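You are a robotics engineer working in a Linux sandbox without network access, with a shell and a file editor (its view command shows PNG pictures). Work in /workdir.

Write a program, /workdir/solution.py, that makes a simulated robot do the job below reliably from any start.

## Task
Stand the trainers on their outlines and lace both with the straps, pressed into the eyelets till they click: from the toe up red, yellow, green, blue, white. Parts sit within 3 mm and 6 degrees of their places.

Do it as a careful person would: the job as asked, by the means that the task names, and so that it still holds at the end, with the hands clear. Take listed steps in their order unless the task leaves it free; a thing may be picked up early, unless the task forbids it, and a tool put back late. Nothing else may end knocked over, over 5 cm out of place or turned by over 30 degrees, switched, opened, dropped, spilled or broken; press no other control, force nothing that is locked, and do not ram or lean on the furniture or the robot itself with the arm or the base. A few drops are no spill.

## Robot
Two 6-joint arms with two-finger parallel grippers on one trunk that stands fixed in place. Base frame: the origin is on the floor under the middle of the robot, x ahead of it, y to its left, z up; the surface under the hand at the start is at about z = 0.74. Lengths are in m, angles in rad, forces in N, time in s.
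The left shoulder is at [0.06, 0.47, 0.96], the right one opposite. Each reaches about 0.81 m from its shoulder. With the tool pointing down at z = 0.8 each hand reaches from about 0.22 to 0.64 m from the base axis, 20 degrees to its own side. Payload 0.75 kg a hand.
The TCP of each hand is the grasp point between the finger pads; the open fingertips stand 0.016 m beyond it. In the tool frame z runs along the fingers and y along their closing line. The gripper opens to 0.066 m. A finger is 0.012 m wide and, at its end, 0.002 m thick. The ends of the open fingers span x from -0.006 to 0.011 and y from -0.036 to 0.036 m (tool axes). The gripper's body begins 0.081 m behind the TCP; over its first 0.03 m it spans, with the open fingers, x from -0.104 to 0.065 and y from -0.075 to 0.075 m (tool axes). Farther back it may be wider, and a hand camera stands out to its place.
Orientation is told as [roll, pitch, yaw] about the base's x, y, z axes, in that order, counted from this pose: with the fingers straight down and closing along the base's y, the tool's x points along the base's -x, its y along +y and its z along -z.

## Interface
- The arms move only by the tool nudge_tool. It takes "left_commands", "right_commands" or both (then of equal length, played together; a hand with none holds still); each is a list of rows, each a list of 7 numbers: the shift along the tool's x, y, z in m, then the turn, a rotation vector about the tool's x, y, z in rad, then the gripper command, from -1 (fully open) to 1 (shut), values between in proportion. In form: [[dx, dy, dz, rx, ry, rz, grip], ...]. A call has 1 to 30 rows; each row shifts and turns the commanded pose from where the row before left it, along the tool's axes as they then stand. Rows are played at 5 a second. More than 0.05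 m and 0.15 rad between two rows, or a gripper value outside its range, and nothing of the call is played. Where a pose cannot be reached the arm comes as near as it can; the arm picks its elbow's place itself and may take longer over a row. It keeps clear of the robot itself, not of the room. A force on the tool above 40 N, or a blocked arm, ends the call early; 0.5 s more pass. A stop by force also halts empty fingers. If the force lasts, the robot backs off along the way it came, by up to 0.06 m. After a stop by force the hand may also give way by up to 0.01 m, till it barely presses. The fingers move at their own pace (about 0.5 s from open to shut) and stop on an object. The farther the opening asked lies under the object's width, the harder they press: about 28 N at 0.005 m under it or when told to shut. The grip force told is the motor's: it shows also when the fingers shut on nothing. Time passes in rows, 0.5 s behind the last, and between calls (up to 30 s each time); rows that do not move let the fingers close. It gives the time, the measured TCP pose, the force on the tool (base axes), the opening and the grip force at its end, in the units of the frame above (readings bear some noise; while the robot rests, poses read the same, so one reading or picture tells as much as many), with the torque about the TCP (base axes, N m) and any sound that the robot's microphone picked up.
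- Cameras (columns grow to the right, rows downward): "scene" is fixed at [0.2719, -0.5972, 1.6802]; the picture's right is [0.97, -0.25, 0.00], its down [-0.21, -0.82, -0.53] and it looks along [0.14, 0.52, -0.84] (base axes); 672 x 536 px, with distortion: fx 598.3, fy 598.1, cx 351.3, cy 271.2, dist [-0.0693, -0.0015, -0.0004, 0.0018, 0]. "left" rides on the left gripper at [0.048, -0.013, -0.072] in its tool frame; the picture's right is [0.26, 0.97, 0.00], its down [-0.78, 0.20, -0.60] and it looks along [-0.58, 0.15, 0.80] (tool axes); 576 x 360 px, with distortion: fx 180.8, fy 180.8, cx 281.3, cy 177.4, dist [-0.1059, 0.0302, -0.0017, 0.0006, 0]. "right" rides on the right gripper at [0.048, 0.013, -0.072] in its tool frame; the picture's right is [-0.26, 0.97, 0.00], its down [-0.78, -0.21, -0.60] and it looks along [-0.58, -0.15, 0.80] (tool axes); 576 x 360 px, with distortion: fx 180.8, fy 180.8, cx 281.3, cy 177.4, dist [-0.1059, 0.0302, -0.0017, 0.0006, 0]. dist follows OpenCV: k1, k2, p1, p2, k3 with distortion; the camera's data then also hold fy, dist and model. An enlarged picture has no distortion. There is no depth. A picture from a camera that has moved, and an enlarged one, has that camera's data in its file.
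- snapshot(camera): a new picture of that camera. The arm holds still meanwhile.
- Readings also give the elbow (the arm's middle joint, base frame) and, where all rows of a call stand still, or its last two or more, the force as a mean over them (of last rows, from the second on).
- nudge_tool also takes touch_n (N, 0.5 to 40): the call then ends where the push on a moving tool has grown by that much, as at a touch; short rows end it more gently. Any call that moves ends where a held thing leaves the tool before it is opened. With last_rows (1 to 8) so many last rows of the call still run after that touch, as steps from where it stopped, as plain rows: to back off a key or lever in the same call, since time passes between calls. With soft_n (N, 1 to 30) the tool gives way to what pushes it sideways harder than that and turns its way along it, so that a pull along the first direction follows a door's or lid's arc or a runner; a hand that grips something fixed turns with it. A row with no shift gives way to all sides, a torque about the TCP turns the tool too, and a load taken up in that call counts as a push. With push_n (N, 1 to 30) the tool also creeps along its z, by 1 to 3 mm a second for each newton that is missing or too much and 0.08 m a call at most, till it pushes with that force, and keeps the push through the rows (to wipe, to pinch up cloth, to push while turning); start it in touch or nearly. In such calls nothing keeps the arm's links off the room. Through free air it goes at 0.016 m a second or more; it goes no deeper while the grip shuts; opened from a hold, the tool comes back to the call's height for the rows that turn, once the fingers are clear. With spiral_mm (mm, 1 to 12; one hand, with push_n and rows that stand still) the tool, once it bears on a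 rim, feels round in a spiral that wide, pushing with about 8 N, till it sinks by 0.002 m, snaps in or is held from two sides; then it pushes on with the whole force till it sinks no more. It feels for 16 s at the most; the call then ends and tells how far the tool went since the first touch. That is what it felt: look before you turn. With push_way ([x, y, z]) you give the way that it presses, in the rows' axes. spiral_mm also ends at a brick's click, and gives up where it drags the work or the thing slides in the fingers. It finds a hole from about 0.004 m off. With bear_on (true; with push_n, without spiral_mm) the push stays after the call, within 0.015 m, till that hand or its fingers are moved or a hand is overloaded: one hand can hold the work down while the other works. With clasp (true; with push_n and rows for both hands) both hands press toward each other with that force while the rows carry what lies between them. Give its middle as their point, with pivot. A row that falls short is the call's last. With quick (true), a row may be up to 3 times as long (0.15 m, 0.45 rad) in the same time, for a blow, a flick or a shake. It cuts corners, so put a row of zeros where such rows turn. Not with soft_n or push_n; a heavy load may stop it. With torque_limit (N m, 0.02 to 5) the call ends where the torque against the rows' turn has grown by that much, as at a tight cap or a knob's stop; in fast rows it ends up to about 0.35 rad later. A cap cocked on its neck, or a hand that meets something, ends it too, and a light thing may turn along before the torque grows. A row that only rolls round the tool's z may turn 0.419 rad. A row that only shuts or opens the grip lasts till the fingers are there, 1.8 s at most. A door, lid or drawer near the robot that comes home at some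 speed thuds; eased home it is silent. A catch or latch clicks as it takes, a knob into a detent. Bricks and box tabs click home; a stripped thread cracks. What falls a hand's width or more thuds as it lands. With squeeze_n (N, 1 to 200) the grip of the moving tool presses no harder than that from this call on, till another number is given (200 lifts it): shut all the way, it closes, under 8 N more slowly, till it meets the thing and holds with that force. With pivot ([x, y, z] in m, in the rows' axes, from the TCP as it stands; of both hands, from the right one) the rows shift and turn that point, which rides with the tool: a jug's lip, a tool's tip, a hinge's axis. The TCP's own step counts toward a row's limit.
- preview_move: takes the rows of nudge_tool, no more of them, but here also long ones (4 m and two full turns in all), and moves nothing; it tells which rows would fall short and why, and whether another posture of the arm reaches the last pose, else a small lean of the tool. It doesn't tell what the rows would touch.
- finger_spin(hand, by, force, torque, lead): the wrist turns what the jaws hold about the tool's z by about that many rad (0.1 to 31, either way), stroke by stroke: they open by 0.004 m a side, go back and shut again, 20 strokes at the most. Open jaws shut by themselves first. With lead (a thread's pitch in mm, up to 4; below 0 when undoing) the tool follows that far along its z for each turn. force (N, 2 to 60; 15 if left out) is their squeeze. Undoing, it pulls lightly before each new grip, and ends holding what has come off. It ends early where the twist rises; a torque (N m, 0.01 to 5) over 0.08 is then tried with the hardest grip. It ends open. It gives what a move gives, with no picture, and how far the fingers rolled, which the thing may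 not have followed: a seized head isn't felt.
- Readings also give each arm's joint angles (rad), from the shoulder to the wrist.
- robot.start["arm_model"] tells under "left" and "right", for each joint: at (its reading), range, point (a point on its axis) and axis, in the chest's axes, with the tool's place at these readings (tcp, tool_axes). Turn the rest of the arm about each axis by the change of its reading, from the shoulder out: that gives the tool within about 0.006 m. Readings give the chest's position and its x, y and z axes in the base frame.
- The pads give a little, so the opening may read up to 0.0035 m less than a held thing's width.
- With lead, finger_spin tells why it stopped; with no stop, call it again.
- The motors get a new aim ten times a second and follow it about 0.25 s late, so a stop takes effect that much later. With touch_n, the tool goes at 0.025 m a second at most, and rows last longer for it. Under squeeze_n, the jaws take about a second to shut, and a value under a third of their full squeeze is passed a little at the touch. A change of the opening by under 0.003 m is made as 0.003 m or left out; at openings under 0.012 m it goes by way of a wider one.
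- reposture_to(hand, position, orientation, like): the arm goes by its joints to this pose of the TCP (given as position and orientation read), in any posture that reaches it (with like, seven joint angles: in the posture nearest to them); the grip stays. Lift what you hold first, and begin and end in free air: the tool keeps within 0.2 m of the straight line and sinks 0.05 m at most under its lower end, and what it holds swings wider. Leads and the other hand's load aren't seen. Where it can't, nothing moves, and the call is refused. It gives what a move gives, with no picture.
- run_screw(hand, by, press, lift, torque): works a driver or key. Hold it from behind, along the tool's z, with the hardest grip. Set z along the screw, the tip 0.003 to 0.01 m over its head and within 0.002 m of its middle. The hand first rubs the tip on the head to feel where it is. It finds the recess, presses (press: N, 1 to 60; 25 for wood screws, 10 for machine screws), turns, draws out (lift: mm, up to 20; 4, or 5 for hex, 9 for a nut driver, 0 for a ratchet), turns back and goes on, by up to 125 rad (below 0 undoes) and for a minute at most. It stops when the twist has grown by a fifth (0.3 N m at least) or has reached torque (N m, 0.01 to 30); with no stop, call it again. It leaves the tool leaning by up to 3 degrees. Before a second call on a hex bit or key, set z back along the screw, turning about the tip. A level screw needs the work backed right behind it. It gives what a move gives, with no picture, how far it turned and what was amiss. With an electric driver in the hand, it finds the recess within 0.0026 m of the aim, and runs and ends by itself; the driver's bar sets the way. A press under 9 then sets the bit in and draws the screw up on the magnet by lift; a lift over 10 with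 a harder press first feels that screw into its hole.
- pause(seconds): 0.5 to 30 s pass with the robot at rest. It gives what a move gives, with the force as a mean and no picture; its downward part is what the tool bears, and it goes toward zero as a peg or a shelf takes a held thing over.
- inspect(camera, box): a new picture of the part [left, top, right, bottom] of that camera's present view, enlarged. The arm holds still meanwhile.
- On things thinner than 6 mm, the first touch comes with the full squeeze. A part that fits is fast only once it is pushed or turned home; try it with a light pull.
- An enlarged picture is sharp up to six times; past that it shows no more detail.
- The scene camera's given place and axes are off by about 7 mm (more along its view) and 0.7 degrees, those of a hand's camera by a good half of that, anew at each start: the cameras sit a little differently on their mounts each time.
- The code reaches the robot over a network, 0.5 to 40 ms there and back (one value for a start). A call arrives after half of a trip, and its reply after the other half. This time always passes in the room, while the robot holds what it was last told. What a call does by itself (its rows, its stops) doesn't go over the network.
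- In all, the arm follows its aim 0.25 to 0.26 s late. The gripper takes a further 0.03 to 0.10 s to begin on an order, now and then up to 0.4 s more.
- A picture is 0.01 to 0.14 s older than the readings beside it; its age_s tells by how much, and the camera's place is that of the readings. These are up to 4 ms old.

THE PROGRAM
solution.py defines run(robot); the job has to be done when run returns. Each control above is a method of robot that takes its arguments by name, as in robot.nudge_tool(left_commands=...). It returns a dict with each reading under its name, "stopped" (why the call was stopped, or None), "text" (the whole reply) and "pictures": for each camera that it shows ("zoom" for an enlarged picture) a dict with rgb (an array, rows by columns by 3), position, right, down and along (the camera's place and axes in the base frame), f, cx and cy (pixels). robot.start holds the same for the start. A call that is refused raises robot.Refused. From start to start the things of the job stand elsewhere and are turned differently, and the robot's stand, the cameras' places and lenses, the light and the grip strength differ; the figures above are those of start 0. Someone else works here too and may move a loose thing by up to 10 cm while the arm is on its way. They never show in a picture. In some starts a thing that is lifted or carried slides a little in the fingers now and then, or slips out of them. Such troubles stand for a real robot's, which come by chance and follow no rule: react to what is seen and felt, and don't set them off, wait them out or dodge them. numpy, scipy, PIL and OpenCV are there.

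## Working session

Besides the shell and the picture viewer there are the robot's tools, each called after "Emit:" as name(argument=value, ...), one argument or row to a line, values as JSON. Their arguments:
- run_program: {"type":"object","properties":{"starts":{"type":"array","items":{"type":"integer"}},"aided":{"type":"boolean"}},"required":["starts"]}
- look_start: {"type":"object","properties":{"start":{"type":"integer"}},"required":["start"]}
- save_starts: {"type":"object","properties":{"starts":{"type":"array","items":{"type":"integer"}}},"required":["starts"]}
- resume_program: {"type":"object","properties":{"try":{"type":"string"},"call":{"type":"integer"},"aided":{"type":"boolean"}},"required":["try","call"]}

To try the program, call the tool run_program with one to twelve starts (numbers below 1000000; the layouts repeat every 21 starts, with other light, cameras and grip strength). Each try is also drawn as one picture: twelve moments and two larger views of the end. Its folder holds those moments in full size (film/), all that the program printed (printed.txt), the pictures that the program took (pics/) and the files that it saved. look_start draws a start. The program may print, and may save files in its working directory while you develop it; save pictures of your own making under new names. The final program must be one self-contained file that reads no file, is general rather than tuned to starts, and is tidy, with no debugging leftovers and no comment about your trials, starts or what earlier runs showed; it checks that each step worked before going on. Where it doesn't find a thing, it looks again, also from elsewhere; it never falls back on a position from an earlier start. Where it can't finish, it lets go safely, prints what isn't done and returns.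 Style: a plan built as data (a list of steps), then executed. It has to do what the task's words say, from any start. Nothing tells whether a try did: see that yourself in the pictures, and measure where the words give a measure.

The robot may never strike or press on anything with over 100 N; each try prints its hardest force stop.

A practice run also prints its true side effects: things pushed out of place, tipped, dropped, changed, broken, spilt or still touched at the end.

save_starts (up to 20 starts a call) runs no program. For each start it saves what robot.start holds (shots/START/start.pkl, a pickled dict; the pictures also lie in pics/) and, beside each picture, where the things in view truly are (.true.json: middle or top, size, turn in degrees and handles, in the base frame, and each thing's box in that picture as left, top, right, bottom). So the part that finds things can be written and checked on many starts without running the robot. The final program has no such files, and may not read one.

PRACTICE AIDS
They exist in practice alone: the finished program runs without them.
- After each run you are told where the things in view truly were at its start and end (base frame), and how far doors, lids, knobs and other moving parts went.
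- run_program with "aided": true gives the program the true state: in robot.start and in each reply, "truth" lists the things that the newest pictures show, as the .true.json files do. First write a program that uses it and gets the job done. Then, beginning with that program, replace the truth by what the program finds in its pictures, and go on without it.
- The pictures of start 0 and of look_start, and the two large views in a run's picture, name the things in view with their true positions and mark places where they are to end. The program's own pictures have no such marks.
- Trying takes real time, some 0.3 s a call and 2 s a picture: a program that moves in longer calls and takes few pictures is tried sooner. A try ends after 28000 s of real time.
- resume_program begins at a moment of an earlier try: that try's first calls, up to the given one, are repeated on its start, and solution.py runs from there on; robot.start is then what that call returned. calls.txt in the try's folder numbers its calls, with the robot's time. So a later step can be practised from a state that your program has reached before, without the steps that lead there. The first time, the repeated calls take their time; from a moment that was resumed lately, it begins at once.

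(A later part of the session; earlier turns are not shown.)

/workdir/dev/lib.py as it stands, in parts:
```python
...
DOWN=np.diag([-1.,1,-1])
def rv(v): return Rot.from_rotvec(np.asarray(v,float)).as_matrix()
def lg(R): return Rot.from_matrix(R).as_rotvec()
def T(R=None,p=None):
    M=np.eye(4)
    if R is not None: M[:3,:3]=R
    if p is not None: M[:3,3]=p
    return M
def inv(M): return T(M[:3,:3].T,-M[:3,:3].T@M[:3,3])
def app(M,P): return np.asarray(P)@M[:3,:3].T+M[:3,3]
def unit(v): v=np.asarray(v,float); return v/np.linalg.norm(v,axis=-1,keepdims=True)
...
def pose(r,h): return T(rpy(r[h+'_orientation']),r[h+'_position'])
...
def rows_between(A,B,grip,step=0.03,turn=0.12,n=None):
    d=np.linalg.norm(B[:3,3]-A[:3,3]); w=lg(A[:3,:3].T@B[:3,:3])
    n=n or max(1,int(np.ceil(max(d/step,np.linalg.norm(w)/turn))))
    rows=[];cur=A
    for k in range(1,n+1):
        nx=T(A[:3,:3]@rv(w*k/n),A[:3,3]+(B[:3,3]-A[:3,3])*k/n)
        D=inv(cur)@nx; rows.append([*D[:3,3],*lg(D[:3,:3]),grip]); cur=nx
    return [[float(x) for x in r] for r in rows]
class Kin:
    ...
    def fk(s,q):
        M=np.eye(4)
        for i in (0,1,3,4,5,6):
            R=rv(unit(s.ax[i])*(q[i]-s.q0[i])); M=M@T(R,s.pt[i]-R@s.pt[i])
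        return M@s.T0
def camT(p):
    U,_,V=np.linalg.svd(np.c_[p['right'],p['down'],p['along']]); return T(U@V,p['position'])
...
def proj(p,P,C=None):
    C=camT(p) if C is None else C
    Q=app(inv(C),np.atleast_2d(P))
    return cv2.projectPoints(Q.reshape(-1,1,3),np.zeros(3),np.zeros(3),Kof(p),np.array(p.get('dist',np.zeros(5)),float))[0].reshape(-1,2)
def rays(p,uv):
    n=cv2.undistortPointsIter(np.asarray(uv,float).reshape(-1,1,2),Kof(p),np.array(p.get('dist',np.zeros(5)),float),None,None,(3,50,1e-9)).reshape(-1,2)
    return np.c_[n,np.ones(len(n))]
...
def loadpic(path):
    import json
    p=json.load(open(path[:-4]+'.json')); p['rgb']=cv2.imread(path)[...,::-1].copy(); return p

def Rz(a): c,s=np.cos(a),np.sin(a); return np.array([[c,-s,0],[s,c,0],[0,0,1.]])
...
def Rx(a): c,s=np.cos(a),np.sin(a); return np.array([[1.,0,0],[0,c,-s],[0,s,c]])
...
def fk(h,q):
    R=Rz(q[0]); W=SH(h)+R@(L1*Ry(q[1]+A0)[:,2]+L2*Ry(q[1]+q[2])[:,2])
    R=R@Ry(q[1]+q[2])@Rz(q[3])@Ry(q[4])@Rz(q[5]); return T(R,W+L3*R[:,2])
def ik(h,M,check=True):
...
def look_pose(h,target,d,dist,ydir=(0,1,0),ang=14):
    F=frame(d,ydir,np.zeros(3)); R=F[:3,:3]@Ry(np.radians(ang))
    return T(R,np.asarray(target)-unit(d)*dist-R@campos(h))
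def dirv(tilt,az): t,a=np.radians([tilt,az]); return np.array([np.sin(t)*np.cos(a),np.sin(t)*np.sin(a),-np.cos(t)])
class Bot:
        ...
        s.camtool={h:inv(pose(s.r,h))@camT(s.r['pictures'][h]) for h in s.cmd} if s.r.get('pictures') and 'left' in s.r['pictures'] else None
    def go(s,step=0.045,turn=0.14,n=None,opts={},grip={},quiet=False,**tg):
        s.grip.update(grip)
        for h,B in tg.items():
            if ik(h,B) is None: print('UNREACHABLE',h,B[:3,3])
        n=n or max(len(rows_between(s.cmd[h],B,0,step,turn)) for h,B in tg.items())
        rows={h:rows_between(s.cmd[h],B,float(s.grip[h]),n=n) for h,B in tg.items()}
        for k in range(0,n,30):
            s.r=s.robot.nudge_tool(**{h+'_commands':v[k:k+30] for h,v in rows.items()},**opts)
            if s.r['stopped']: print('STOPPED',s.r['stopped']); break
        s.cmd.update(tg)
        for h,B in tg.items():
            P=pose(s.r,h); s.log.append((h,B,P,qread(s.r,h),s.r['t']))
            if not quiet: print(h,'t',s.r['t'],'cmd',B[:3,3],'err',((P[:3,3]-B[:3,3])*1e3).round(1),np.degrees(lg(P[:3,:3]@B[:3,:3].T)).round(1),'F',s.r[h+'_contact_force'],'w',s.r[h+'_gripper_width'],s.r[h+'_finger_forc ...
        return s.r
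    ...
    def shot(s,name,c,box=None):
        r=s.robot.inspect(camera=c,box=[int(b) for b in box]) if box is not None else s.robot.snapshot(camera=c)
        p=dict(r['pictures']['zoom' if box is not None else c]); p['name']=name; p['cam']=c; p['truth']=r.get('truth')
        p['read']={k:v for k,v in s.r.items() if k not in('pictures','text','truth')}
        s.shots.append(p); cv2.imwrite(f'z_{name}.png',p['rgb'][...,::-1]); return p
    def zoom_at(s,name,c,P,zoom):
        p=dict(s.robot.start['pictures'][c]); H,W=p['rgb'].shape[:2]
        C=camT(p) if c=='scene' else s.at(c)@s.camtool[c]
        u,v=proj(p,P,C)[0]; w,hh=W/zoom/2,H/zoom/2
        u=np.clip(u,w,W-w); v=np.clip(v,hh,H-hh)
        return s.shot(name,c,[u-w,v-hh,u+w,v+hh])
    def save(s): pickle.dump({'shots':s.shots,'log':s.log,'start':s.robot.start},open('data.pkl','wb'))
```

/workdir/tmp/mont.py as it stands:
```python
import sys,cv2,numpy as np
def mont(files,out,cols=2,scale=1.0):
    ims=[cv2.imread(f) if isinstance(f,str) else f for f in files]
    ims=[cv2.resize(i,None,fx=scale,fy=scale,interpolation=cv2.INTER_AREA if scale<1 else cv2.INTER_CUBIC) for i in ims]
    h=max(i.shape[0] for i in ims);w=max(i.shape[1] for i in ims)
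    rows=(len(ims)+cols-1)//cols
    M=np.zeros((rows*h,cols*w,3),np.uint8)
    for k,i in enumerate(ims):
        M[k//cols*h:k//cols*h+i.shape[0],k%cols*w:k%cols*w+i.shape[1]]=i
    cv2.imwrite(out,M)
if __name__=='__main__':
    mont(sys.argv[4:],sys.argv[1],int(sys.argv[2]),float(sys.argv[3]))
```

View /workdir/tmp/a.png

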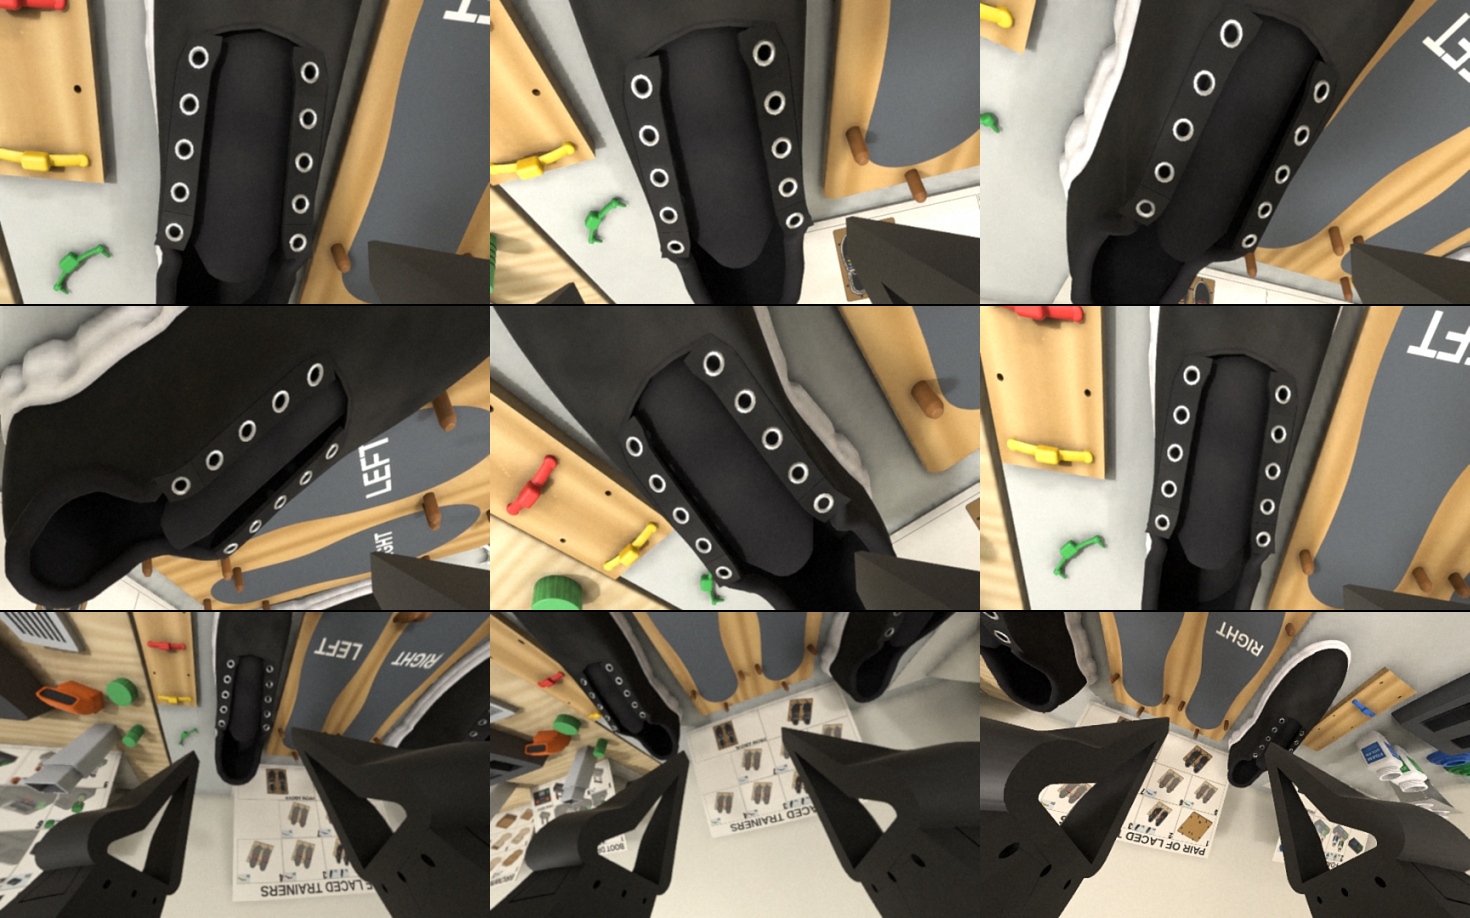

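View /workdir/tmp/b.png

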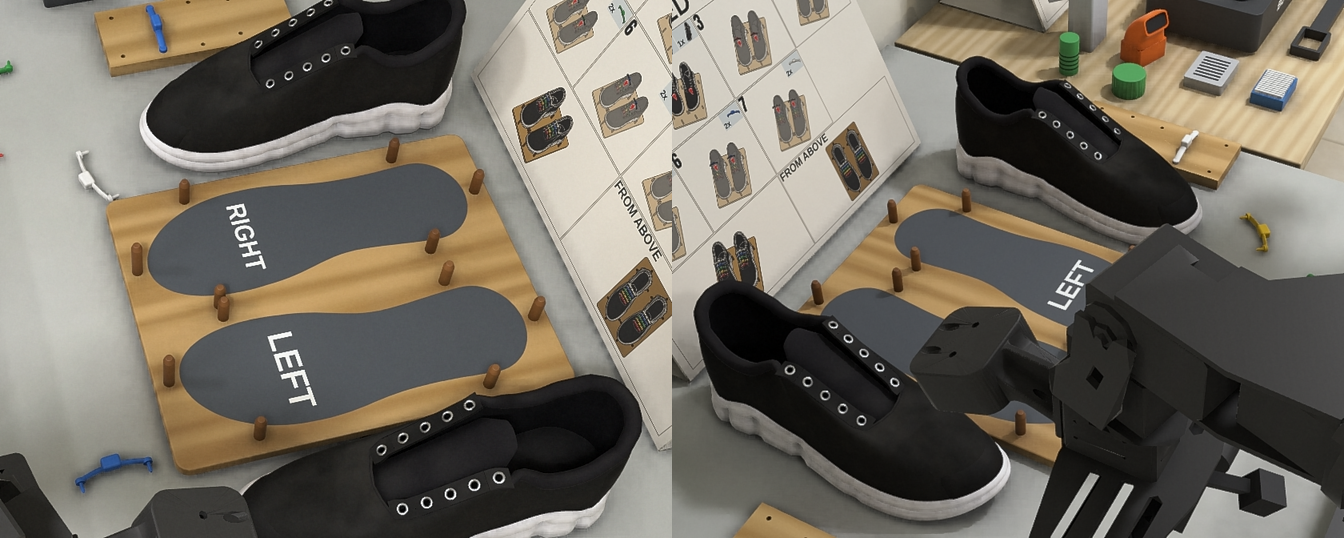

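```bash
cd /workdir; cat > dev/ba_eye.py <<'E'
import sys; sys.path.insert(0,'/workdir/dev')
from lib import *
from scipy.optimize import least_squares
def rings(rgb,minr=2.0):
    g=cv2.GaussianBlur(rgb.min(2),(0,0),0.6); out=[]
    for th in (95,):
        cs,hi=cv2.findContours((g>th).astype(np.uint8),cv2.RETR_CCOMP,cv2.CHAIN_APPROX_NONE)
        for c,h in zip(cs,hi[0]):
            if h[3]>=0 or h[2]<0 or len(c)<12 or len(c)>250: continue
            e=cv2.fitEllipse(c); a=cv2.contourArea(c)
            if abs(np.pi*e[1][0]*e[1][1]/4/max(a,1)-1)>0.1: continue
            ai=cv2.contourArea(cs[h[2]])
            if ai<0.12*a: continue
            out.append([*e[0],*e[1],e[2],ai/a])
    return np.array(out).reshape(-1,6)
def shoeT(t): return T(Rz(np.radians(t['yaw']-90)),[*t['centre'][:2],0.74])
def order(P):
    # P in shoe frame approx -> 5 (y<0) then 5 (y>0), toe first
    i=np.argsort(P[:,1]); a,b=i[:5],i[5:]
    return np.r_[a[np.argsort(P[a,0])],b[np.argsort(P[b,0])]]
if __name__=='__main__':
    obs=[];shoes=[]
    for si,run in enumerate(['006_start0','006_start7']):
        d=pickle.load(open(f'/workdir/runs/{run}/data.pkl','rb')); tr={t['name']:t for t in d['start']['truth']}
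        S={'right':shoeT(tr['washed left trainer']),'left':shoeT(tr['washed right trainer'])}
        for p in d['shots']:
            n=p['name']
            if not(n[0]=='e' or n.startswith('s2')): continue
            h='left' if n.endswith('left') else 'right'
            r=rings(p['rgb'])
            print(run,n,len(r),end='; ')
            if len(r)!=10: continue
            C=inv(S[h])@camT(p); dd=rays(p,r[:,:2])@C[:3,:3].T
            nn=unit([-0.5,0,0.87]); P=C[:3,3]+dd*(((np.array([0,0,0.1])-C[:3,3])@nn)/(dd@nn))[:,None]
            if h=='left': P[:,1]*=-1
            o=order(P); obs.append(dict(p=p,h=h,S=S[h],uv=r[o,:2],el=r[o],si=si,P=P[o]))
    print()
    X0=np.mean([o['P'] for o in obs if o['p']['cam']=='scene'],0)
    def unpack(x): return x[:30].reshape(10,3),x[30:42].reshape(4,3),x[42:54].reshape(2,6),x[54:].reshape(-1,6)
    def cam(o,k,x):
        X,ds,dc,dh=unpack(x); e=dc[o['si']] if o['p']['cam']=='scene' else dh[k]
        C=camT(o['p']); C=T(rv(e[3:])@C[:3,:3],C[:3,3]+e[:3])
        s=ds[o['si']*2+(o['h']=='left')]; return C,o['S']@T(Rz(s[2]),[s[0],s[1],0]),X*([1,-1,1] if o['h']=='left' else 1)
    def res(x):
        X,ds,dc,dh=unpack(x); R=[]
        for k,o in enumerate(obs):
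            C,S,Xm=cam(o,k,x); R.append((proj(o['p'],app(S,Xm),C)-o['uv']).ravel()/0.3)
        R+= [(ds/[3e-4,3e-4,0.005]).ravel(),(dc/[.004,.004,.005,.007,.007,.007]).ravel(),(dh/[.005,.005,.005,.04,.04,.04]).ravel()]
        return np.concatenate(R)
    x=np.r_[X0.ravel(),np.zeros(24+6*len(obs))]
    s=least_squares(res,x,x_scale=0.001); X,ds,dc,dh=unpack(s.x)
    print('rms px',np.sqrt(np.mean(s.fun[:20*len(obs)]**2))*0.3)
    print(X*1e3); print('spacing',np.linalg.norm(X[:5]-X[5:],axis=1)*1e3,'pitch',np.linalg.norm(np.diff(X[:5],axis=0),axis=1)*1e3,np.linalg.norm(np.diff(X[5:],axis=0),axis=1)*1e3)
    print('dir',unit(X[5:]-X[:5])); print('mid',(X[5:]+X[:5])*500); print(dc)
    for k,o in enumerate(obs):
        if o['p']['cam']!='scene': print(o['si'],o['p']['name'],(dh[k,:3]*1e3).round(1),np.degrees(dh[k,3:]).round(2),np.degrees(pose(o['p']['read'],o['h'])[:3,:3].T@dh[k,3:]).round(2))
    # ring normals
    for j in range(10):
        def rr(y):
            n=unit([y[0],y[1],1]); a=unit(np.cross(n,[0,1,0])); b=np.cross(n,a); t=np.linspace(0,2*np.pi,24,endpoint=False); R=[]
            for k,o in enumerate(obs):
                C,S,Xm=cam(o,k,s.x); m=np.array([1,-1,1] if o['h']=='left' else [1,1,1])
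                uv=proj(o['p'],app(S,Xm[j]+y[2]*(np.cos(t)[:,None]*a+np.sin(t)[:,None]*b)*m),C); c=np.cov(uv.T,bias=True)*2
                e=o['el'][j]; an=np.radians(e[4]); Q=np.array([[np.cos(an),-np.sin(an)],[np.sin(an),np.cos(an)]]); c2=Q@np.diag((e[2:4]/2)**2)@Q.T
                R.append((c-c2).ravel()/np.trace(c2))
            return np.concatenate(R)
        y=least_squares(rr,[-.5,0,.003],x_scale=[1,1,.003]).x; print(j,unit([y[0],y[1],1]),y[2]*1e3,np.mean([o['el'][j][5] for o in obs])**.5)
    np.save('/workdir/dev/eye.npy',X)
E
python3 dev/ba_eye.py
```

```text
006_start0 s2right 10; 006_start0 s2left 11; 006_start0 e0right 10; 006_start0 e0left 10; 006_start0 e1right 10; 006_start0 e1left 10; 006_start0 e2right 10; 006_start0 e2left 10; 006_start0 e3right 10; 006_start0 e3left 10; 006_start0 e4right 10; 006_start0 e4left 10; 006_start0 e5right 10; 006_start0 e5left 10; 006_start7 s2right 10; 006_start7 s2left 10; 006_start7 e0right 10; 006_start7 e0left 10; 006_start7 e1right 8; 006_start7 e1left 10; 006_start7 e2right 10; 006_start7 e2left 10; 006_start7 e3right 10; 006_start7 e3left 10; 006_start7 e4right 9; 006_start7 e4left 10; 006_start7 e5right 10; 006_start7 e5left 10; 
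rms px 0.11059971804176097
[[-33.3004 -24.4575  80.5969]
 [-17.4079 -27.1969  89.4321]
 [ -1.5495 -28.2185  98.2663]
 [ 14.3035 -29.0581 107.132 ]
 [ 30.3954 -30.5718 114.7176]
 [-33.281   24.0934  80.5865]
 [-17.3904  25.9075  89.3849]
 [ -1.5477  26.5723  98.2605]
 [ 14.3363  27.4283 107.0719]
 [ 30.3637  28.9498 114.684 ]]
spacing [48.5509 53.1045 54.7908 56.4865 59.5216] pitch [18.3885 18.1818 18.183  17.8545] [18.2542 18.1716 18.1845 17.8083]
dir [[ 0.0004  1.     -0.0002]
 [ 0.0003  1.     -0.0009]
 [ 0.      1.     -0.0001]
 [ 0.0006  1.     -0.0011]
 [-0.0005  1.     -0.0006]]
mid [[-33.2907  -0.1821  80.5917]
 [-17.3991  -0.6447  89.4085]
 [ -1.5486  -0.8231  98.2634]
 [ 14.3199  -0.8149 107.102 ]
 [ 30.3795  -0.811  114.7008]]
[[ 0.0018 -0.0012  0.0055  0.007  -0.0076  0.0043]
 [ 0.0012 -0.0036 -0.0038 -0.0049 -0.0006  0.0078]]
0 e0right [-7.1 -2.2 -1. ] [ 0.45 -1.97  0.41] [ 0.21 -2.01 -0.44]
0 e0left [2.3 0.8 1.3] [-0.3   0.97 -0.09] [0.61 0.81 0.03]
0 e1right [-6.8  2.7  0. ] [ 0.53 -1.12  0.74] [-0.82 -1.12 -0.37]
0 e1left [5.4 1.1 1.8] [-0.07  1.13  1.11] [-0.48  1.13 -1.  ]
0 e2right [-4.2 -4.  -2.6] [-0.11 -2.15 -0.38] [ 1.56 -1.44 -0.5 ]
0 e2left [ 4.  -0.9  2.2] [-0.84  0.76  0.63] [ 0.65 -0.06 -1.12]
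0 e3right [-2.7 -4.4 -3.4] [-0.28 -2.02 -1.12] [ 2.31 -0.09 -0.3 ]
0 e3left [ 2.8 -0.9  2.4] [-1.53  0.29  0.22] [ 0.32 -1.46 -0.5 ]
0 e4right [-8.7  4.5 -1.1] [ 0.37 -1.5   1.01] [-1.36 -1.11 -0.56]
0 e4left [4.6 0.8 0.6] [0.1  1.2  0.63] [-0.87  0.99 -0.36]
0 e5right [-6.  -1.6 -0.8] [ 0.27 -1.76  0.36] [ 0.38 -1.75 -0.3 ]
0 e5left [2.6 0.5 0.8] [-0.28  0.87 -0.13] [0.58 0.71 0.07]
1 e0right [ 6.   6.4 -7.7] [-1.75  0.76 -1.44] [1.54 1.29 1.3 ]
1 e0left [-1.5  6.8  6.5] [-2.1   0.72 -1.85] [2.39 0.   1.63]
1 e1left [-2.9  5.8  3.2] [-0.87  1.18  0.04] [ 0.74  1.18 -0.44]
1 e2right [ 5.1 11.8 -5.7] [-0.47  1.82 -0.28] [-0.66  1.62  0.75]
1 e2left [1.6 7.7 3.3] [-2.04 -0.6  -0.3 ] [ 1.03 -1.87 -0.26]
1 e3right [-3.1 13.4 -3.8] [-0.75  2.17 -0.  ] [-1.61  1.11  1.19]
1 e3left [7.3 8.2 2.3] [-3.38 -1.28 -0.95] [ 0.05 -3.55  1.18]
1 e4left [-4.   2.   4.4] [-1.05  1.95 -0.96] [0.27 2.22 0.91]
1 e5right [  2.1   7.9 -10.3] [-1.84  0.97 -2.16] [1.03 2.   1.99]
1 e5left [-0.1  7.2  5.9] [-1.71  0.68 -2.64] [ 2.12 -0.45  2.39]
0 [-0.5175 -0.1543  0.8417] 4.1129373401626825 0.6883326035517968
1 [-0.5107 -0.1544  0.8458] 4.143836420871597 0.6816711899012017
2 [-0.4995 -0.1442  0.8542] 4.148174776240774 0.6815143786993669
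3 [-0.508  -0.1373  0.8503] 4.144302021905575 0.6818870670587236
4 [-0.3325 -0.1405  0.9326] 4.14710160073805 0.6694684109455681
5 [-0.5153  0.1141  0.8494] 4.053887336690019 0.6770813068396194
6 [-0.5071  0.1126  0.8545] 4.073337642725199 0.6674818494312772
7 [-0.5217  0.1088  0.8462] 4.1025098399607405 0.6640528709175617
8 [-0.5231  0.104   0.8459] 4.091432520438938 0.6625401658690271
9 [-0.3361  0.1331  0.9324] 4.114264955255003 0.6447807063417259
```

```bash
cd /workdir; python3 - <<'E'
s=open('dev/lib.py').read()
s=s.replace("""            if ik(h,B) is None: print('UNREACHABLE',h,B[:3,3])
        n=n or max(len(rows_between(s.cmd[h],B,0,step,turn)) for h,B in tg.items())
        rows={h:rows_between(s.cmd[h],B,float(s.grip[h]),n=n) for h,B in tg.items()}
""","""            if ik(h,B) is None: print('UNREACHABLE',h,B[:3,3]); return None
        if joint:
            n=1
            while True:
                rows={}
                for h,B in tg.items():
                    qa,qb=ik(h,s.cmd[h],False),ik(h,B); P=[s.cmd[h]]+[fk(h,qa+(qb-qa)*k/n) for k in range(1,n)]+[B]
                    rows[h]=[rows_between(a,b,float(s.grip[h]),n=1)[0] for a,b in zip(P,P[1:])]
                A=np.array([r for v in rows.values() for r in v])
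                if np.linalg.norm(A[:,:3],axis=1).max()<step and np.linalg.norm(A[:,3:6],axis=1).max()<turn: break
                n+=1
        else:
            n=n or max(len(rows_between(s.cmd[h],B,0,step,turn)) for h,B in tg.items())
            rows={h:rows_between(s.cmd[h],B,float(s.grip[h]),n=n) for h,B in tg.items()}
        for h in rows: rows[h]+=[[0,0,0,0,0,0,float(s.grip[h])]]*still
        n+=still
""").replace("quiet=False,**tg","quiet=False,joint=False,still=0,**tg")
open('dev/lib.py','w').write(s)
E
cat > solution.py <<'E'
import sys; sys.path.insert(0,'/workdir/dev')
from lib import *
def run(robot):
    b=Bot(robot); G=lambda **k:b.go(quiet=True,joint=True,**k)
    blue=[0.339,-0.15,0.7445]; red=[0.286,0.176,0.7445]
    G(right=look_pose('right',blue,dirv(0,0),0.16,ang=8),left=look_pose('left',red,dirv(0,0),0.16,ang=8),still=1)
    b.zoom_at('blue','right',blue,5); b.zoom_at('red','left',red,5); b.shot('rf','right'); b.shot('lf','left')
    G(right=look_pose('right',blue,dirv(45,0),0.2,ang=8),left=look_pose('left',red,dirv(45,0),0.2,ang=8),still=1)
    b.zoom_at('blue2','right',blue,6); b.zoom_at('red2','left',red,6)
    G(right=look_pose('right',[0.565,-0.363,0.757],dirv(50,0),0.25,ang=8),left=look_pose('left',[0.8,-0.03,0.82],dirv(60,-30),0.42,Rz(-0.5)@[0,1,0],ang=8))
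    b.zoom_at('rack','right',[0.545,-0.363,0.757],5)
    b.shot('cardf','left')
    b.zoom_at('card','left',[0.79,0.06,0.80],6);b.zoom_at('card2','left',[0.79,-0.1,0.80],6)
    t=np.array([0.55,-0.03,0.76]); sg={'right':1,'left':-1}; k=0
    G(left=T(DOWN,[0.25,0.40,1.05]),right=T(DOWN,[0.3,-0.30,1.05]))
    for h in ('right','left'):
        for tilt,az,dist in [(32,45,0.38),(45,0,0.36),(50,80,0.36)]:
            if G(**{h:look_pose(h,t,dirv(tilt,az*sg[h]),dist,Rz(np.radians(az*sg[h]))@[0,1,0],10)},still=1):
                b.shot(f'f{k}{h}',h); b.zoom_at(f'b{k}{h}',h,t,1.7); k+=1
        G(**{h:T(DOWN,[0.25,-0.40*sg[h],1.05])})
    # look at the other hand's fingers
    for yaw in (0,-90):
        A=T(Rz(np.radians(yaw))@DOWN,[0.3,0.06,0.95])
        Rr=look_pose('right',[0.3,0.06,0.97],dirv(80,90),0.30,[-1,0,0],10)
        G(left=A,right=Rr,grip={'left':0.72},still=1); b.zoom_at(f'fin{yaw}','right',[0.3,0.06,0.97],4); b.shot(f'finf{yaw}','right')
    b.shot('lown','left',[180,80,380,220])
    b.save()
E
```

```text
(no output)
```

Emit:
run_program(
  starts=[0],
)

```text
start 0: the program ran to its end; ended at 44 s after 41 calls; force stops 0; side effects: none; picture: runs/007_start0/film.png
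truly, at the start (base frame, m): washed left trainer middle [0.566, -0.241, 0.801], turned 89.0 degrees; washed right trainer middle [0.59, 0.174, 0.801], turned 87.0 degrees; red lace strap middle [0.525, -0.363, 0.757], turned -90.0 degrees; yellow lace strap middle [0.605, -0.363, 0.757], turned -90.0 degrees; green lace strap middle [0.697, -0.355, 0.744], turned -44.0 degrees; blue lace strap middle [0.339, -0.15, 0.744], turned -175.0 degrees; white lace strap middle [0.356, -0.347, 0.744], turned 43.0 degrees; red lace strap middle [0.286, 0.176, 0.744], turned -124.0 degrees; green lace strap middle [0.307, 0.299, 0.744], turned -9.0 degrees; blue lace strap middle [0.485, 0.303, 0.757], turned -90.0 degrees; white lace strap middle [0.386, 0.144, 0.744], turned -74.0 degrees; tongue of the washed left trainer middle [0.568, -0.243, 0.828], turned to -0.0 degrees (shut 0.0, open 50.0); tongue of the washed right trainer middle [0.592, 0.175, 0.828], turned to -0.0 degrees (shut 0.0, open 50.0); pleated air filter middle [0.435, -0.53, 0.75], turned -90.0 degrees; cartridge cap middle [0.6, -0.457, 0.753], turned -90.0 degrees; filter grille middle [0.518, -0.53, 0.747], turned -90.0 degrees
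truly, at the end (base frame, m): washed left trainer middle [0.566, -0.241, 0.801], turned 89.0 degrees; washed right trainer middle [0.59, 0.174, 0.801], turned 87.0 degrees; red lace strap middle [0.525, -0.363, 0.757], turned -90.0 degrees; yellow lace strap middle [0.605, -0.363, 0.757], turned -90.0 degrees; green lace strap middle [0.697, -0.355, 0.744], turned -44.0 degrees; blue lace strap middle [0.339, -0.15, 0.744], turned -175.0 degrees; white lace strap middle [0.356, -0.347, 0.744], turned 43.0 degrees; red lace strap middle [0.286, 0.176, 0.744], turned -124.0 degrees; green lace strap middle [0.307, 0.299, 0.744], turned -9.0 degrees; blue lace strap middle [0.485, 0.303, 0.757], turned -90.0 degrees; white lace strap middle [0.386, 0.144, 0.744], turned -74.0 degrees; tongue of the washed right trainer middle [0.592, 0.175, 0.828], turned to -0.0 degrees (shut 0.0, open 50.0); tongue of the washed left trainer middle [0.568, -0.243, 0.828], turned to -0.0 degrees (shut 0.0, open 50.0)
truly, parts that move: tongue of the washed left trainer turns from 0 (shut) to 50 (open) degrees: -0 at the start, -0 to -0 on the way, -0 at the end; tongue of the washed right trainer turns from 0 (shut) to 50 (open) degrees: -0 at the start, -0 to -0 on the way, -0 at the end
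```

```bash
cd /workdir/runs/007_start0; python3 ../../tmp/mont.py ../../tmp/a.png 3 0.9 z_blue.png z_red.png z_blue2.png z_red2.png z_rack.png z_card.png z_card2.png z_fin0.png z_fin-90.png
```

```text
(no output)
```

View /workdir/tmp/a.png

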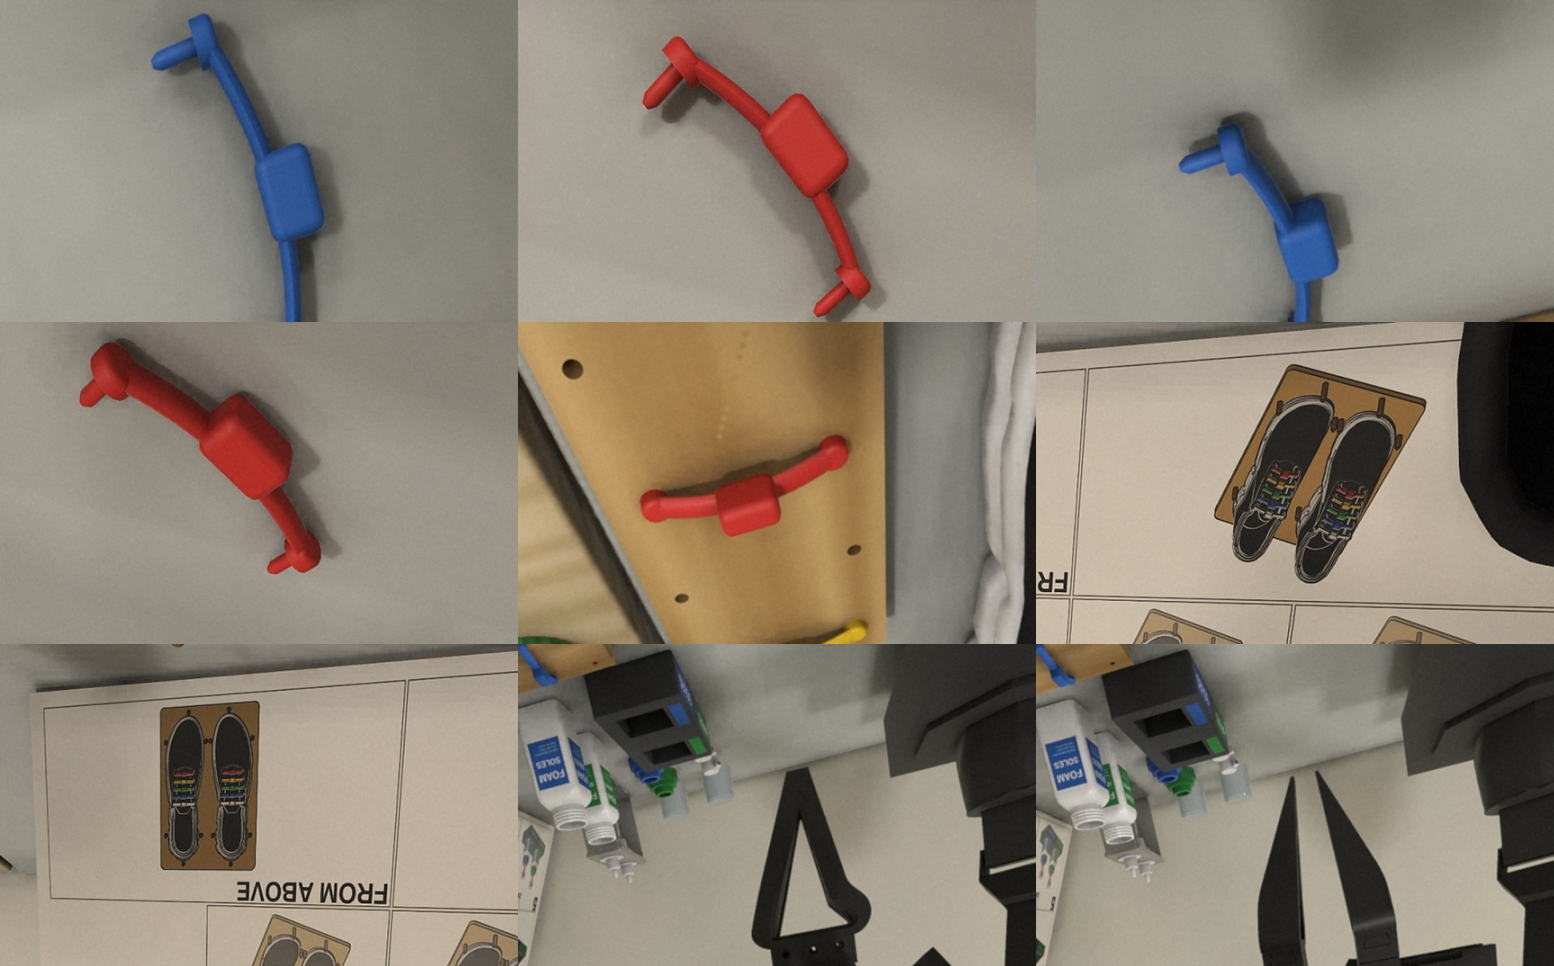

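```bash
cd /workdir/runs/007_start0; python3 - <<'E'
import sys; sys.path.insert(0,'/workdir/tmp'); sys.path.insert(0,'/workdir/dev')
from mont import *
from lib import *
a=cv2.resize(cv2.imread('z_card2.png')[125:205,175:290],None,fx=5,fy=5,interpolation=cv2.INTER_CUBIC)
b=cv2.resize(cv2.imread('z_card.png')[145:235,240:375],None,fx=4.4,fy=4.4,interpolation=cv2.INTER_CUBIC)
c=cv2.resize(cv2.imread('z_fin0.png')[125:345,230:420],None,fx=3,fy=3,interpolation=cv2.INTER_CUBIC)
d=cv2.resize(cv2.imread('z_fin-90.png')[125:345,230:420],None,fx=3,fy=3,interpolation=cv2.INTER_CUBIC)
cv2.imwrite('/workdir/tmp/a.png',np.vstack([np.hstack([a[:396,:570],b[:396,:570]]),np.hstack([c,d])]))
D=pickle.load(open('data.pkl','rb'))
for p in D['shots']:
    if p['name'] in('fin0','fin-90'): print(p['f'],app(inv(camT(p)),pose(p['read'],'left')[:3,3]),p['read']['left_gripper_width'])
E
```

```text
651.0 [ 0.0114 -0.1587  0.2637] 0.0099
651.7 [ 0.0103 -0.1571  0.263 ] 0.0099
```

View /workdir/tmp/a.png

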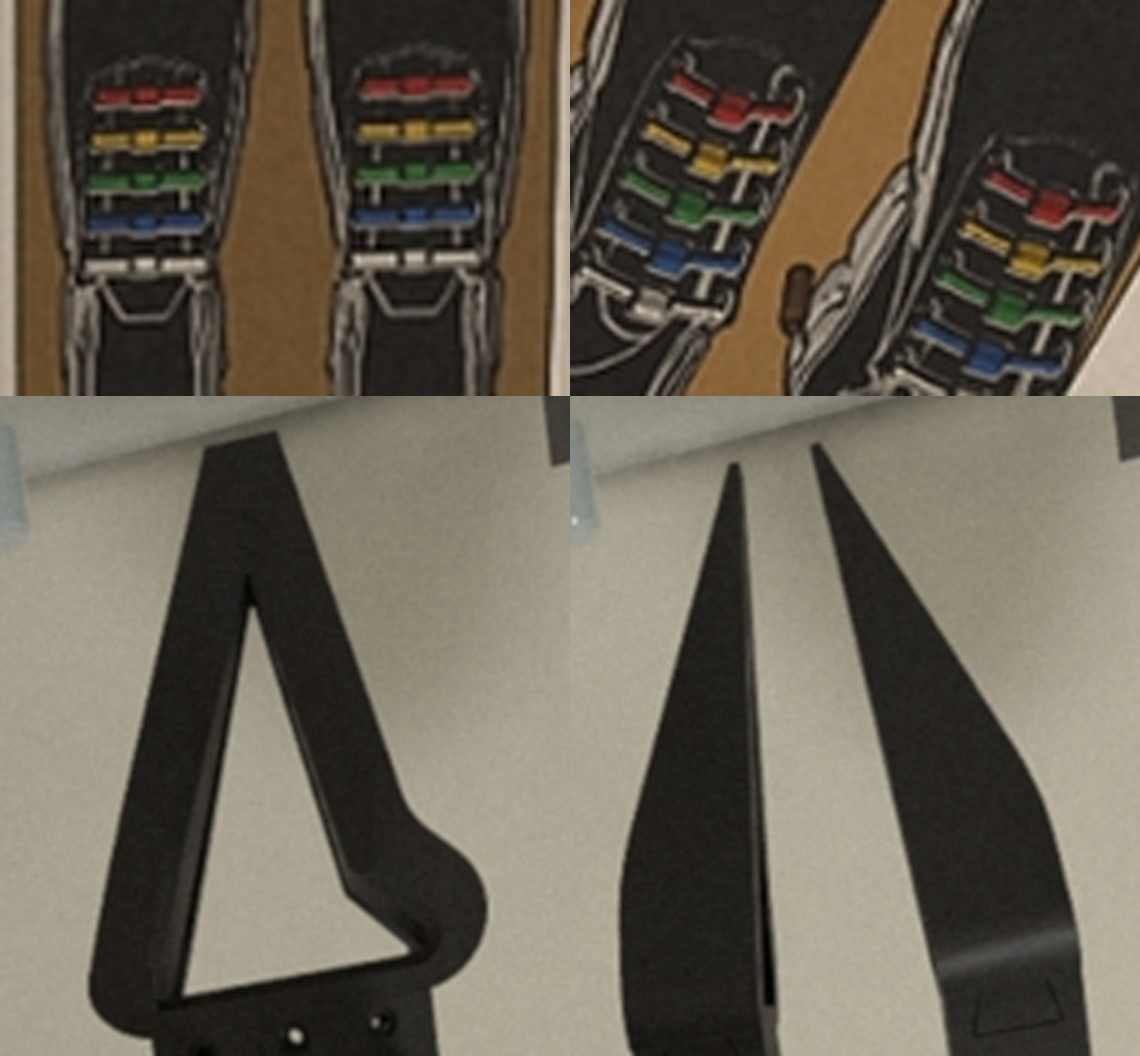

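```bash
cd /workdir
cat > dev/strap.py <<'E'
import sys; sys.path.insert(0,'/workdir/dev')
from lib import *
SP=dict(red=.04855,yellow=.0531,green=.0548,blue=.0565,white=.0595)
PAR=dict(hr=3.9,hh=3.4,pr=1.5,pl=9.3,tl=1.7,tr=.7,ba=7.5,bw=4.5,b0=3.5,b1=14.5,br=2.,z0=2.5,z1=7.5,bt=1.5,bb=3.2,hb=.6,pw=2.)
def parts(col,P=PAR):
    g=type('g',(),{k:v*1e-3 for k,v in P.items()}); s=SP[col]/2
    t=np.linspace(0,2*np.pi,20,endpoint=False); circ=np.c_[np.cos(t),np.sin(t),0*t]
    def lathe(x,prof): return np.vstack([circ*r+[x,0,z] for r,z in prof])
    el=np.linspace(0,np.pi/2,4); ball=np.array([[np.cos(a)*np.cos(b),np.cos(a)*np.sin(b),np.sin(a)] for a in el for b in el])
    half=np.array([g.ba,g.bw,(g.b1-g.b0)/2]); out=[np.vstack([(half-g.br+ball*g.br)*[i,j,k] for i in(-1,1) for j in(-1,1) for k in(-1,1)])+[0,0,(g.b0+g.b1)/2]]
    for e in(-1,1):
        out.append(lathe(e*s,[(g.hr,0),(g.hr,g.hh-g.hb),(g.hr-g.hb,g.hh)]))
        out.append(lathe(e*s,[(g.pr,0),(g.pr,g.tl-g.pl),(g.tr,-g.pl)]))
        xs=np.linspace(g.ba-.001,s-.002,4)
        sec=[np.c_[e*x+0*t,g.bb*np.cos(t),g.z1-(g.z1-g.z0)*(x/s)**P['pw']+g.bt*np.sin(t)] for x in xs]
        out+=[np.vstack(sec[i:i+2]) for i in range(3)]
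    return out
def pin(p,Q): return Q[:,:2]/Q[:,2:]*p['f']+[p['cx'],p['cy']]
def contour(p,M,prt,gap=5.):
    """M: object in camera. returns (part,i,j,t) interpolation refs, uv, normals"""
    hulls=[];ref=[];uv=[];nr=[];own=[];off=0
    for k,P in enumerate(prt):
        q=pin(p,app(M,P)); i=cv2.convexHull(q.astype(np.float32),returnPoints=False)[:,0]; j=np.roll(i,-1)
        d=q[j]-q[i]; L=np.linalg.norm(d,axis=1)+1e-9; n=np.c_[d[:,1],-d[:,0]]/L[:,None]
        if (n*(q[i]-q[i].mean(0))).sum()<0: n=-n
        hulls.append((n,(n*q[i]).sum(1))); c=np.r_[0,np.cumsum(L)]; sm=np.arange(gap/2,c[-1],gap); e=np.searchsorted(c,sm)-1; t=(sm-c[e])/L[e]
        ref.append(np.c_[i[e]+off,j[e]+off,t]); uv.append(q[i[e]]+d[e]*t[:,None]); nr.append(n[e]); own.append(np.full(len(e),k)); off+=len(P)
    ref,uv,nr,own=map(np.concatenate,(ref,uv,nr,own)); keep=np.ones(len(uv),bool); probe=uv+1.5*nr
    for k,(n,o) in enumerate(hulls): keep&=(own==k)|((probe@n.T-o).max(1)>0)
    return ref[keep],uv[keep],nr[keep]
def pts(prt,ref):
    A=np.vstack(prt); return A[ref[:,0].astype(int)]*(1-ref[:,2:])+A[ref[:,1].astype(int)]*ref[:,2:]
def feat(rgb,col):
    r,g,b=cv2.split(cv2.GaussianBlur(rgb.astype(np.float32),(0,0),0.7)); s=r+g+b+60
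    if col=='white': return np.minimum(np.minimum(r,g),b)/255
    return {'red':(r-g*1.5+b*.5),'yellow':(r+g)/2-b,'green':g-(r+b)/2,'blue':b-r}[col]/s*2
def edges(F,uv,nr,L):
    s=np.arange(-L-1,L+1.01,1.); P=(uv[:,None]+s[None,:,None]*nr[:,None]).astype(np.float32)
    V=cv2.remap(F,P[...,0],P[...,1],cv2.INTER_LINEAR,borderMode=cv2.BORDER_REPLICATE)
    G=V[:,:-2]-V[:,2:]; s=s[1:-1]; k=np.clip((G*np.exp(-(s/L)**2)).argmax(1),1,len(s)-2); i=np.arange(len(k))
    a,b,c=G[i,k-1],G[i,k],G[i,k+1]; d=s[k]+np.clip((c-a)/(2*np.maximum(2*b-a-c,1e-6)),-1,1)
    return d,b
def fit(p,M,col,prior=(.02,.02,.02,.3,.3,.3),Ls=(30,20,12,8,5,4,4),prt=None):
    prt=prt or parts(col); F=feat(p['rgb'],col); M0=M; H,W=F.shape
    for L in Ls:
        ref,uv,nr=contour(p,M,prt); X=pts(prt,ref)
        Fs=cv2.GaussianBlur(F,(0,0),L/10) if L>8 else F
        d,g=edges(Fs,uv,nr,L); ok=(uv>2).all(1)&(uv<[W-3,H-3]).all(1)
        if ok.sum()<10: return M,0,9
        w0=np.clip(g/max(np.percentile(g[ok],60),1e-4),0,1)**2*ok; tg=uv+nr*d[:,None]
        for it in range(3):
            Q=app(M,X); r=((pin(p,Q)-tg)*nr).sum(1)
            a=np.c_[nr,-(nr*Q[:,:2]).sum(1)/Q[:,2]]*p['f']/Q[:,2:]; ao=a@M[:3,:3]; J=np.c_[ao,np.cross(X,ao)]
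            sg=max(L/4,.7); w=w0/(1+(r/sg)**2)/sg**2/4
            D=inv(M0)@M; e=np.r_[D[:3,3],lg(D[:3,:3])]; Pi=1/np.array(prior)**2
            x=-np.linalg.solve(J.T@(J*w[:,None])+np.diag(Pi),J.T@(w*r)+Pi*e); M=M@T(rv(x[3:]),x[:3])
    good=ok&(abs(r)<1.5)&(w0>.1)
    return M,good.sum()/ok.sum(),np.sqrt(np.mean(r[good]**2))
def draw(p,M,col,prt=None):
    im=p['rgb'][...,::-1].copy(); ref,uv,nr=contour(p,M,prt or parts(col),3)
    for u in uv: cv2.circle(im,tuple((u*8).astype(int)),6,(255,0,255),-1,cv2.LINE_AA,3)
    return im
def truthT(t,flip=1):
    R=Rz(np.radians(t['yaw']))@(Rx(flip*np.pi/2) if t['tilt']>45 else np.eye(3))
    return T(R,np.array(t['centre'])-R@[0,0,.0026])
def coarse(p,C,t,col):
    """shift search of the silhouette over the picture, both flips"""
    F=feat(p['rgb'],col); best=None
    for fl in(1,-1):
        M=inv(C)@truthT(t,fl); m=np.zeros((F.shape[0]+400,F.shape[1]+400),np.float32)
        for P in parts(col): cv2.fillConvexPoly(m,cv2.convexHull((pin(p,app(M,P))+200).astype(np.int32)),1)
        k=cv2.GaussianBlur(m,(0,0),2)-cv2.GaussianBlur(m,(0,0),10); c=cv2.matchTemplate(k,F-np.median(F),cv2.TM_CCORR); _,v,_,l=cv2.minMaxLoc(c)
        if best is None or v>best[0]: best=(v,T(None,np.r_[200-np.array(l),0]*M[2,3]/p['f'])@M)
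    return best[1]
E
cat > tmp/t.py <<'E'
import sys; sys.path.insert(0,'/workdir/dev'); sys.path.insert(0,'/workdir/tmp')
from strap import *; from mont import mont
from scipy.optimize import least_squares
D=pickle.load(open('runs/007_start0/data.pkl','rb')); S={p['name']:p for p in D['shots']}
bl=dict(centre=[0.339,-0.15,0.7445],yaw=-175,tilt=90); rd=dict(centre=[0.286,0.176,0.7445],yaw=-124,tilt=90); rk=dict(centre=[0.525,-0.363,0.757],yaw=-90,tilt=0)
O=[(S['blue'],bl,'blue'),(S['red'],rd,'red'),(S['blue2'],bl,'blue'),(S['red2'],rd,'red'),(S['rack'],rk,'red')]
Z=lambda n:loadpic(f'runs/003_start0/pics/00{n}_zoom.png')
O+=[(Z(7),dict(centre=[0.356,-0.347,0.7445],yaw=43,tilt=90),'white'),(Z(8),bl,'blue'),(Z(9),dict(centre=[0.697,-0.355,0.7445],yaw=-44,tilt=90),'green')]
Ms=[fit(p,coarse(p,camT(p),t,c),c,(.01,.01,.01,.05,.05,.05))[0] for p,t,c in O]
keys=list(PAR); P=dict(PAR)
for it in range(6):
    E=[]
    for (p,t,c),M in zip(O,Ms):
        prt=parts(c,P); ref,uv,nr=contour(p,M,prt,3); d,g=edges(feat(p['rgb'],c),uv,nr,6); ok=(uv>2).all(1)&(uv<np.array(p['rgb'].shape[1::-1])-3).all(1)&(g>np.percentile(g,60)*.4)
        E.append((ref[ok],(uv+nr*d[:,None])[ok],nr[ok]))
    def res(x):
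        Q=dict(zip(keys,x)); R=[(x[:len(keys)]-list(PAR.values()))*.5]
        for k,((p,t,c),M,(ref,tg,nr)) in enumerate(zip(O,Ms,E)):
            e=x[len(keys)+6*k:][:6]; R+=[((pin(p,app(M@T(rv(e[3:]*.01),e[:3]*1e-3),pts(parts(c,Q),ref)))-tg)*nr).sum(1)*(0 if p is O[4][0] else 1),e*.1]
        return np.concatenate(R)
    s=least_squares(res,np.r_[list(P.values()),np.zeros(6*len(O))],loss='cauchy',f_scale=.7,max_nfev=6)
    P=dict(zip(keys,s.x)); Ms=[M@T(rv(e[3:]*.01),e[:3]*1e-3) for M,e in zip(Ms,s.x[len(keys):].reshape(-1,6))]
    print(np.median(abs(s.fun)))
print({k:round(float(v),2) for k,v in P.items()})
for (p,t,c),M in zip(O,Ms): W=camT(p)@M; print(c,W[:3,3],W[:3,1],t['centre'])
mont([draw(p,M,c,parts(c,P)) for (p,t,c),M in zip(O,Ms)][:4]+[draw(O[k][0],Ms[k],O[k][2],parts(O[k][2],P))[60:460,:576] for k in(5,6)],'tmp/a.png',3,.9)
E
python3 tmp/t.py
```

```text
0.3932318549169293
0.25218202657873384
0.16149368802487526
0.1444294578082968
0.13870780101273494
0.12888790213871293
{'hr': 3.9, 'hh': 3.9, 'pr': 1.44, 'pl': 12.01, 'tl': 10.08, 'tr': -0.78, 'ba': 7.94, 'bw': 4.48, 'b0': 4.18, 'b1': 14.95, 'br': 2.4, 'z0': 2.08, 'z1': 7.13, 'bt': 1.7, 'bb': 3.23, 'hb': 0.83, 'pw': 1.94}
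blue [ 0.3451 -0.1547  0.7438] [0.0183 0.0251 0.9995] [0.339, -0.15, 0.7445]
red [0.289  0.1738 0.7413] [-0.0411 -0.0084  0.9991] [0.286, 0.176, 0.7445]
blue [ 0.3556 -0.16    0.7482] [-0.0166  0.0178  0.9997] [0.339, -0.15, 0.7445]
red [0.2858 0.1648 0.7442] [-0.011   0.0089  0.9999] [0.286, 0.176, 0.7445]
red [ 0.5365 -0.3717  0.7565] [ 0.9999  0.0008 -0.0156] [0.525, -0.363, 0.757]
white [ 0.3493 -0.3447  0.7304] [-0.0001  0.0145  0.9999] [0.356, -0.347, 0.7445]
blue [ 0.337  -0.151   0.7257] [0.0003 0.0003 1.    ] [0.339, -0.15, 0.7445]
green [ 0.6957 -0.3547  0.7249] [ 0.0065 -0.0028  1.    ] [0.697, -0.355, 0.7445]
```

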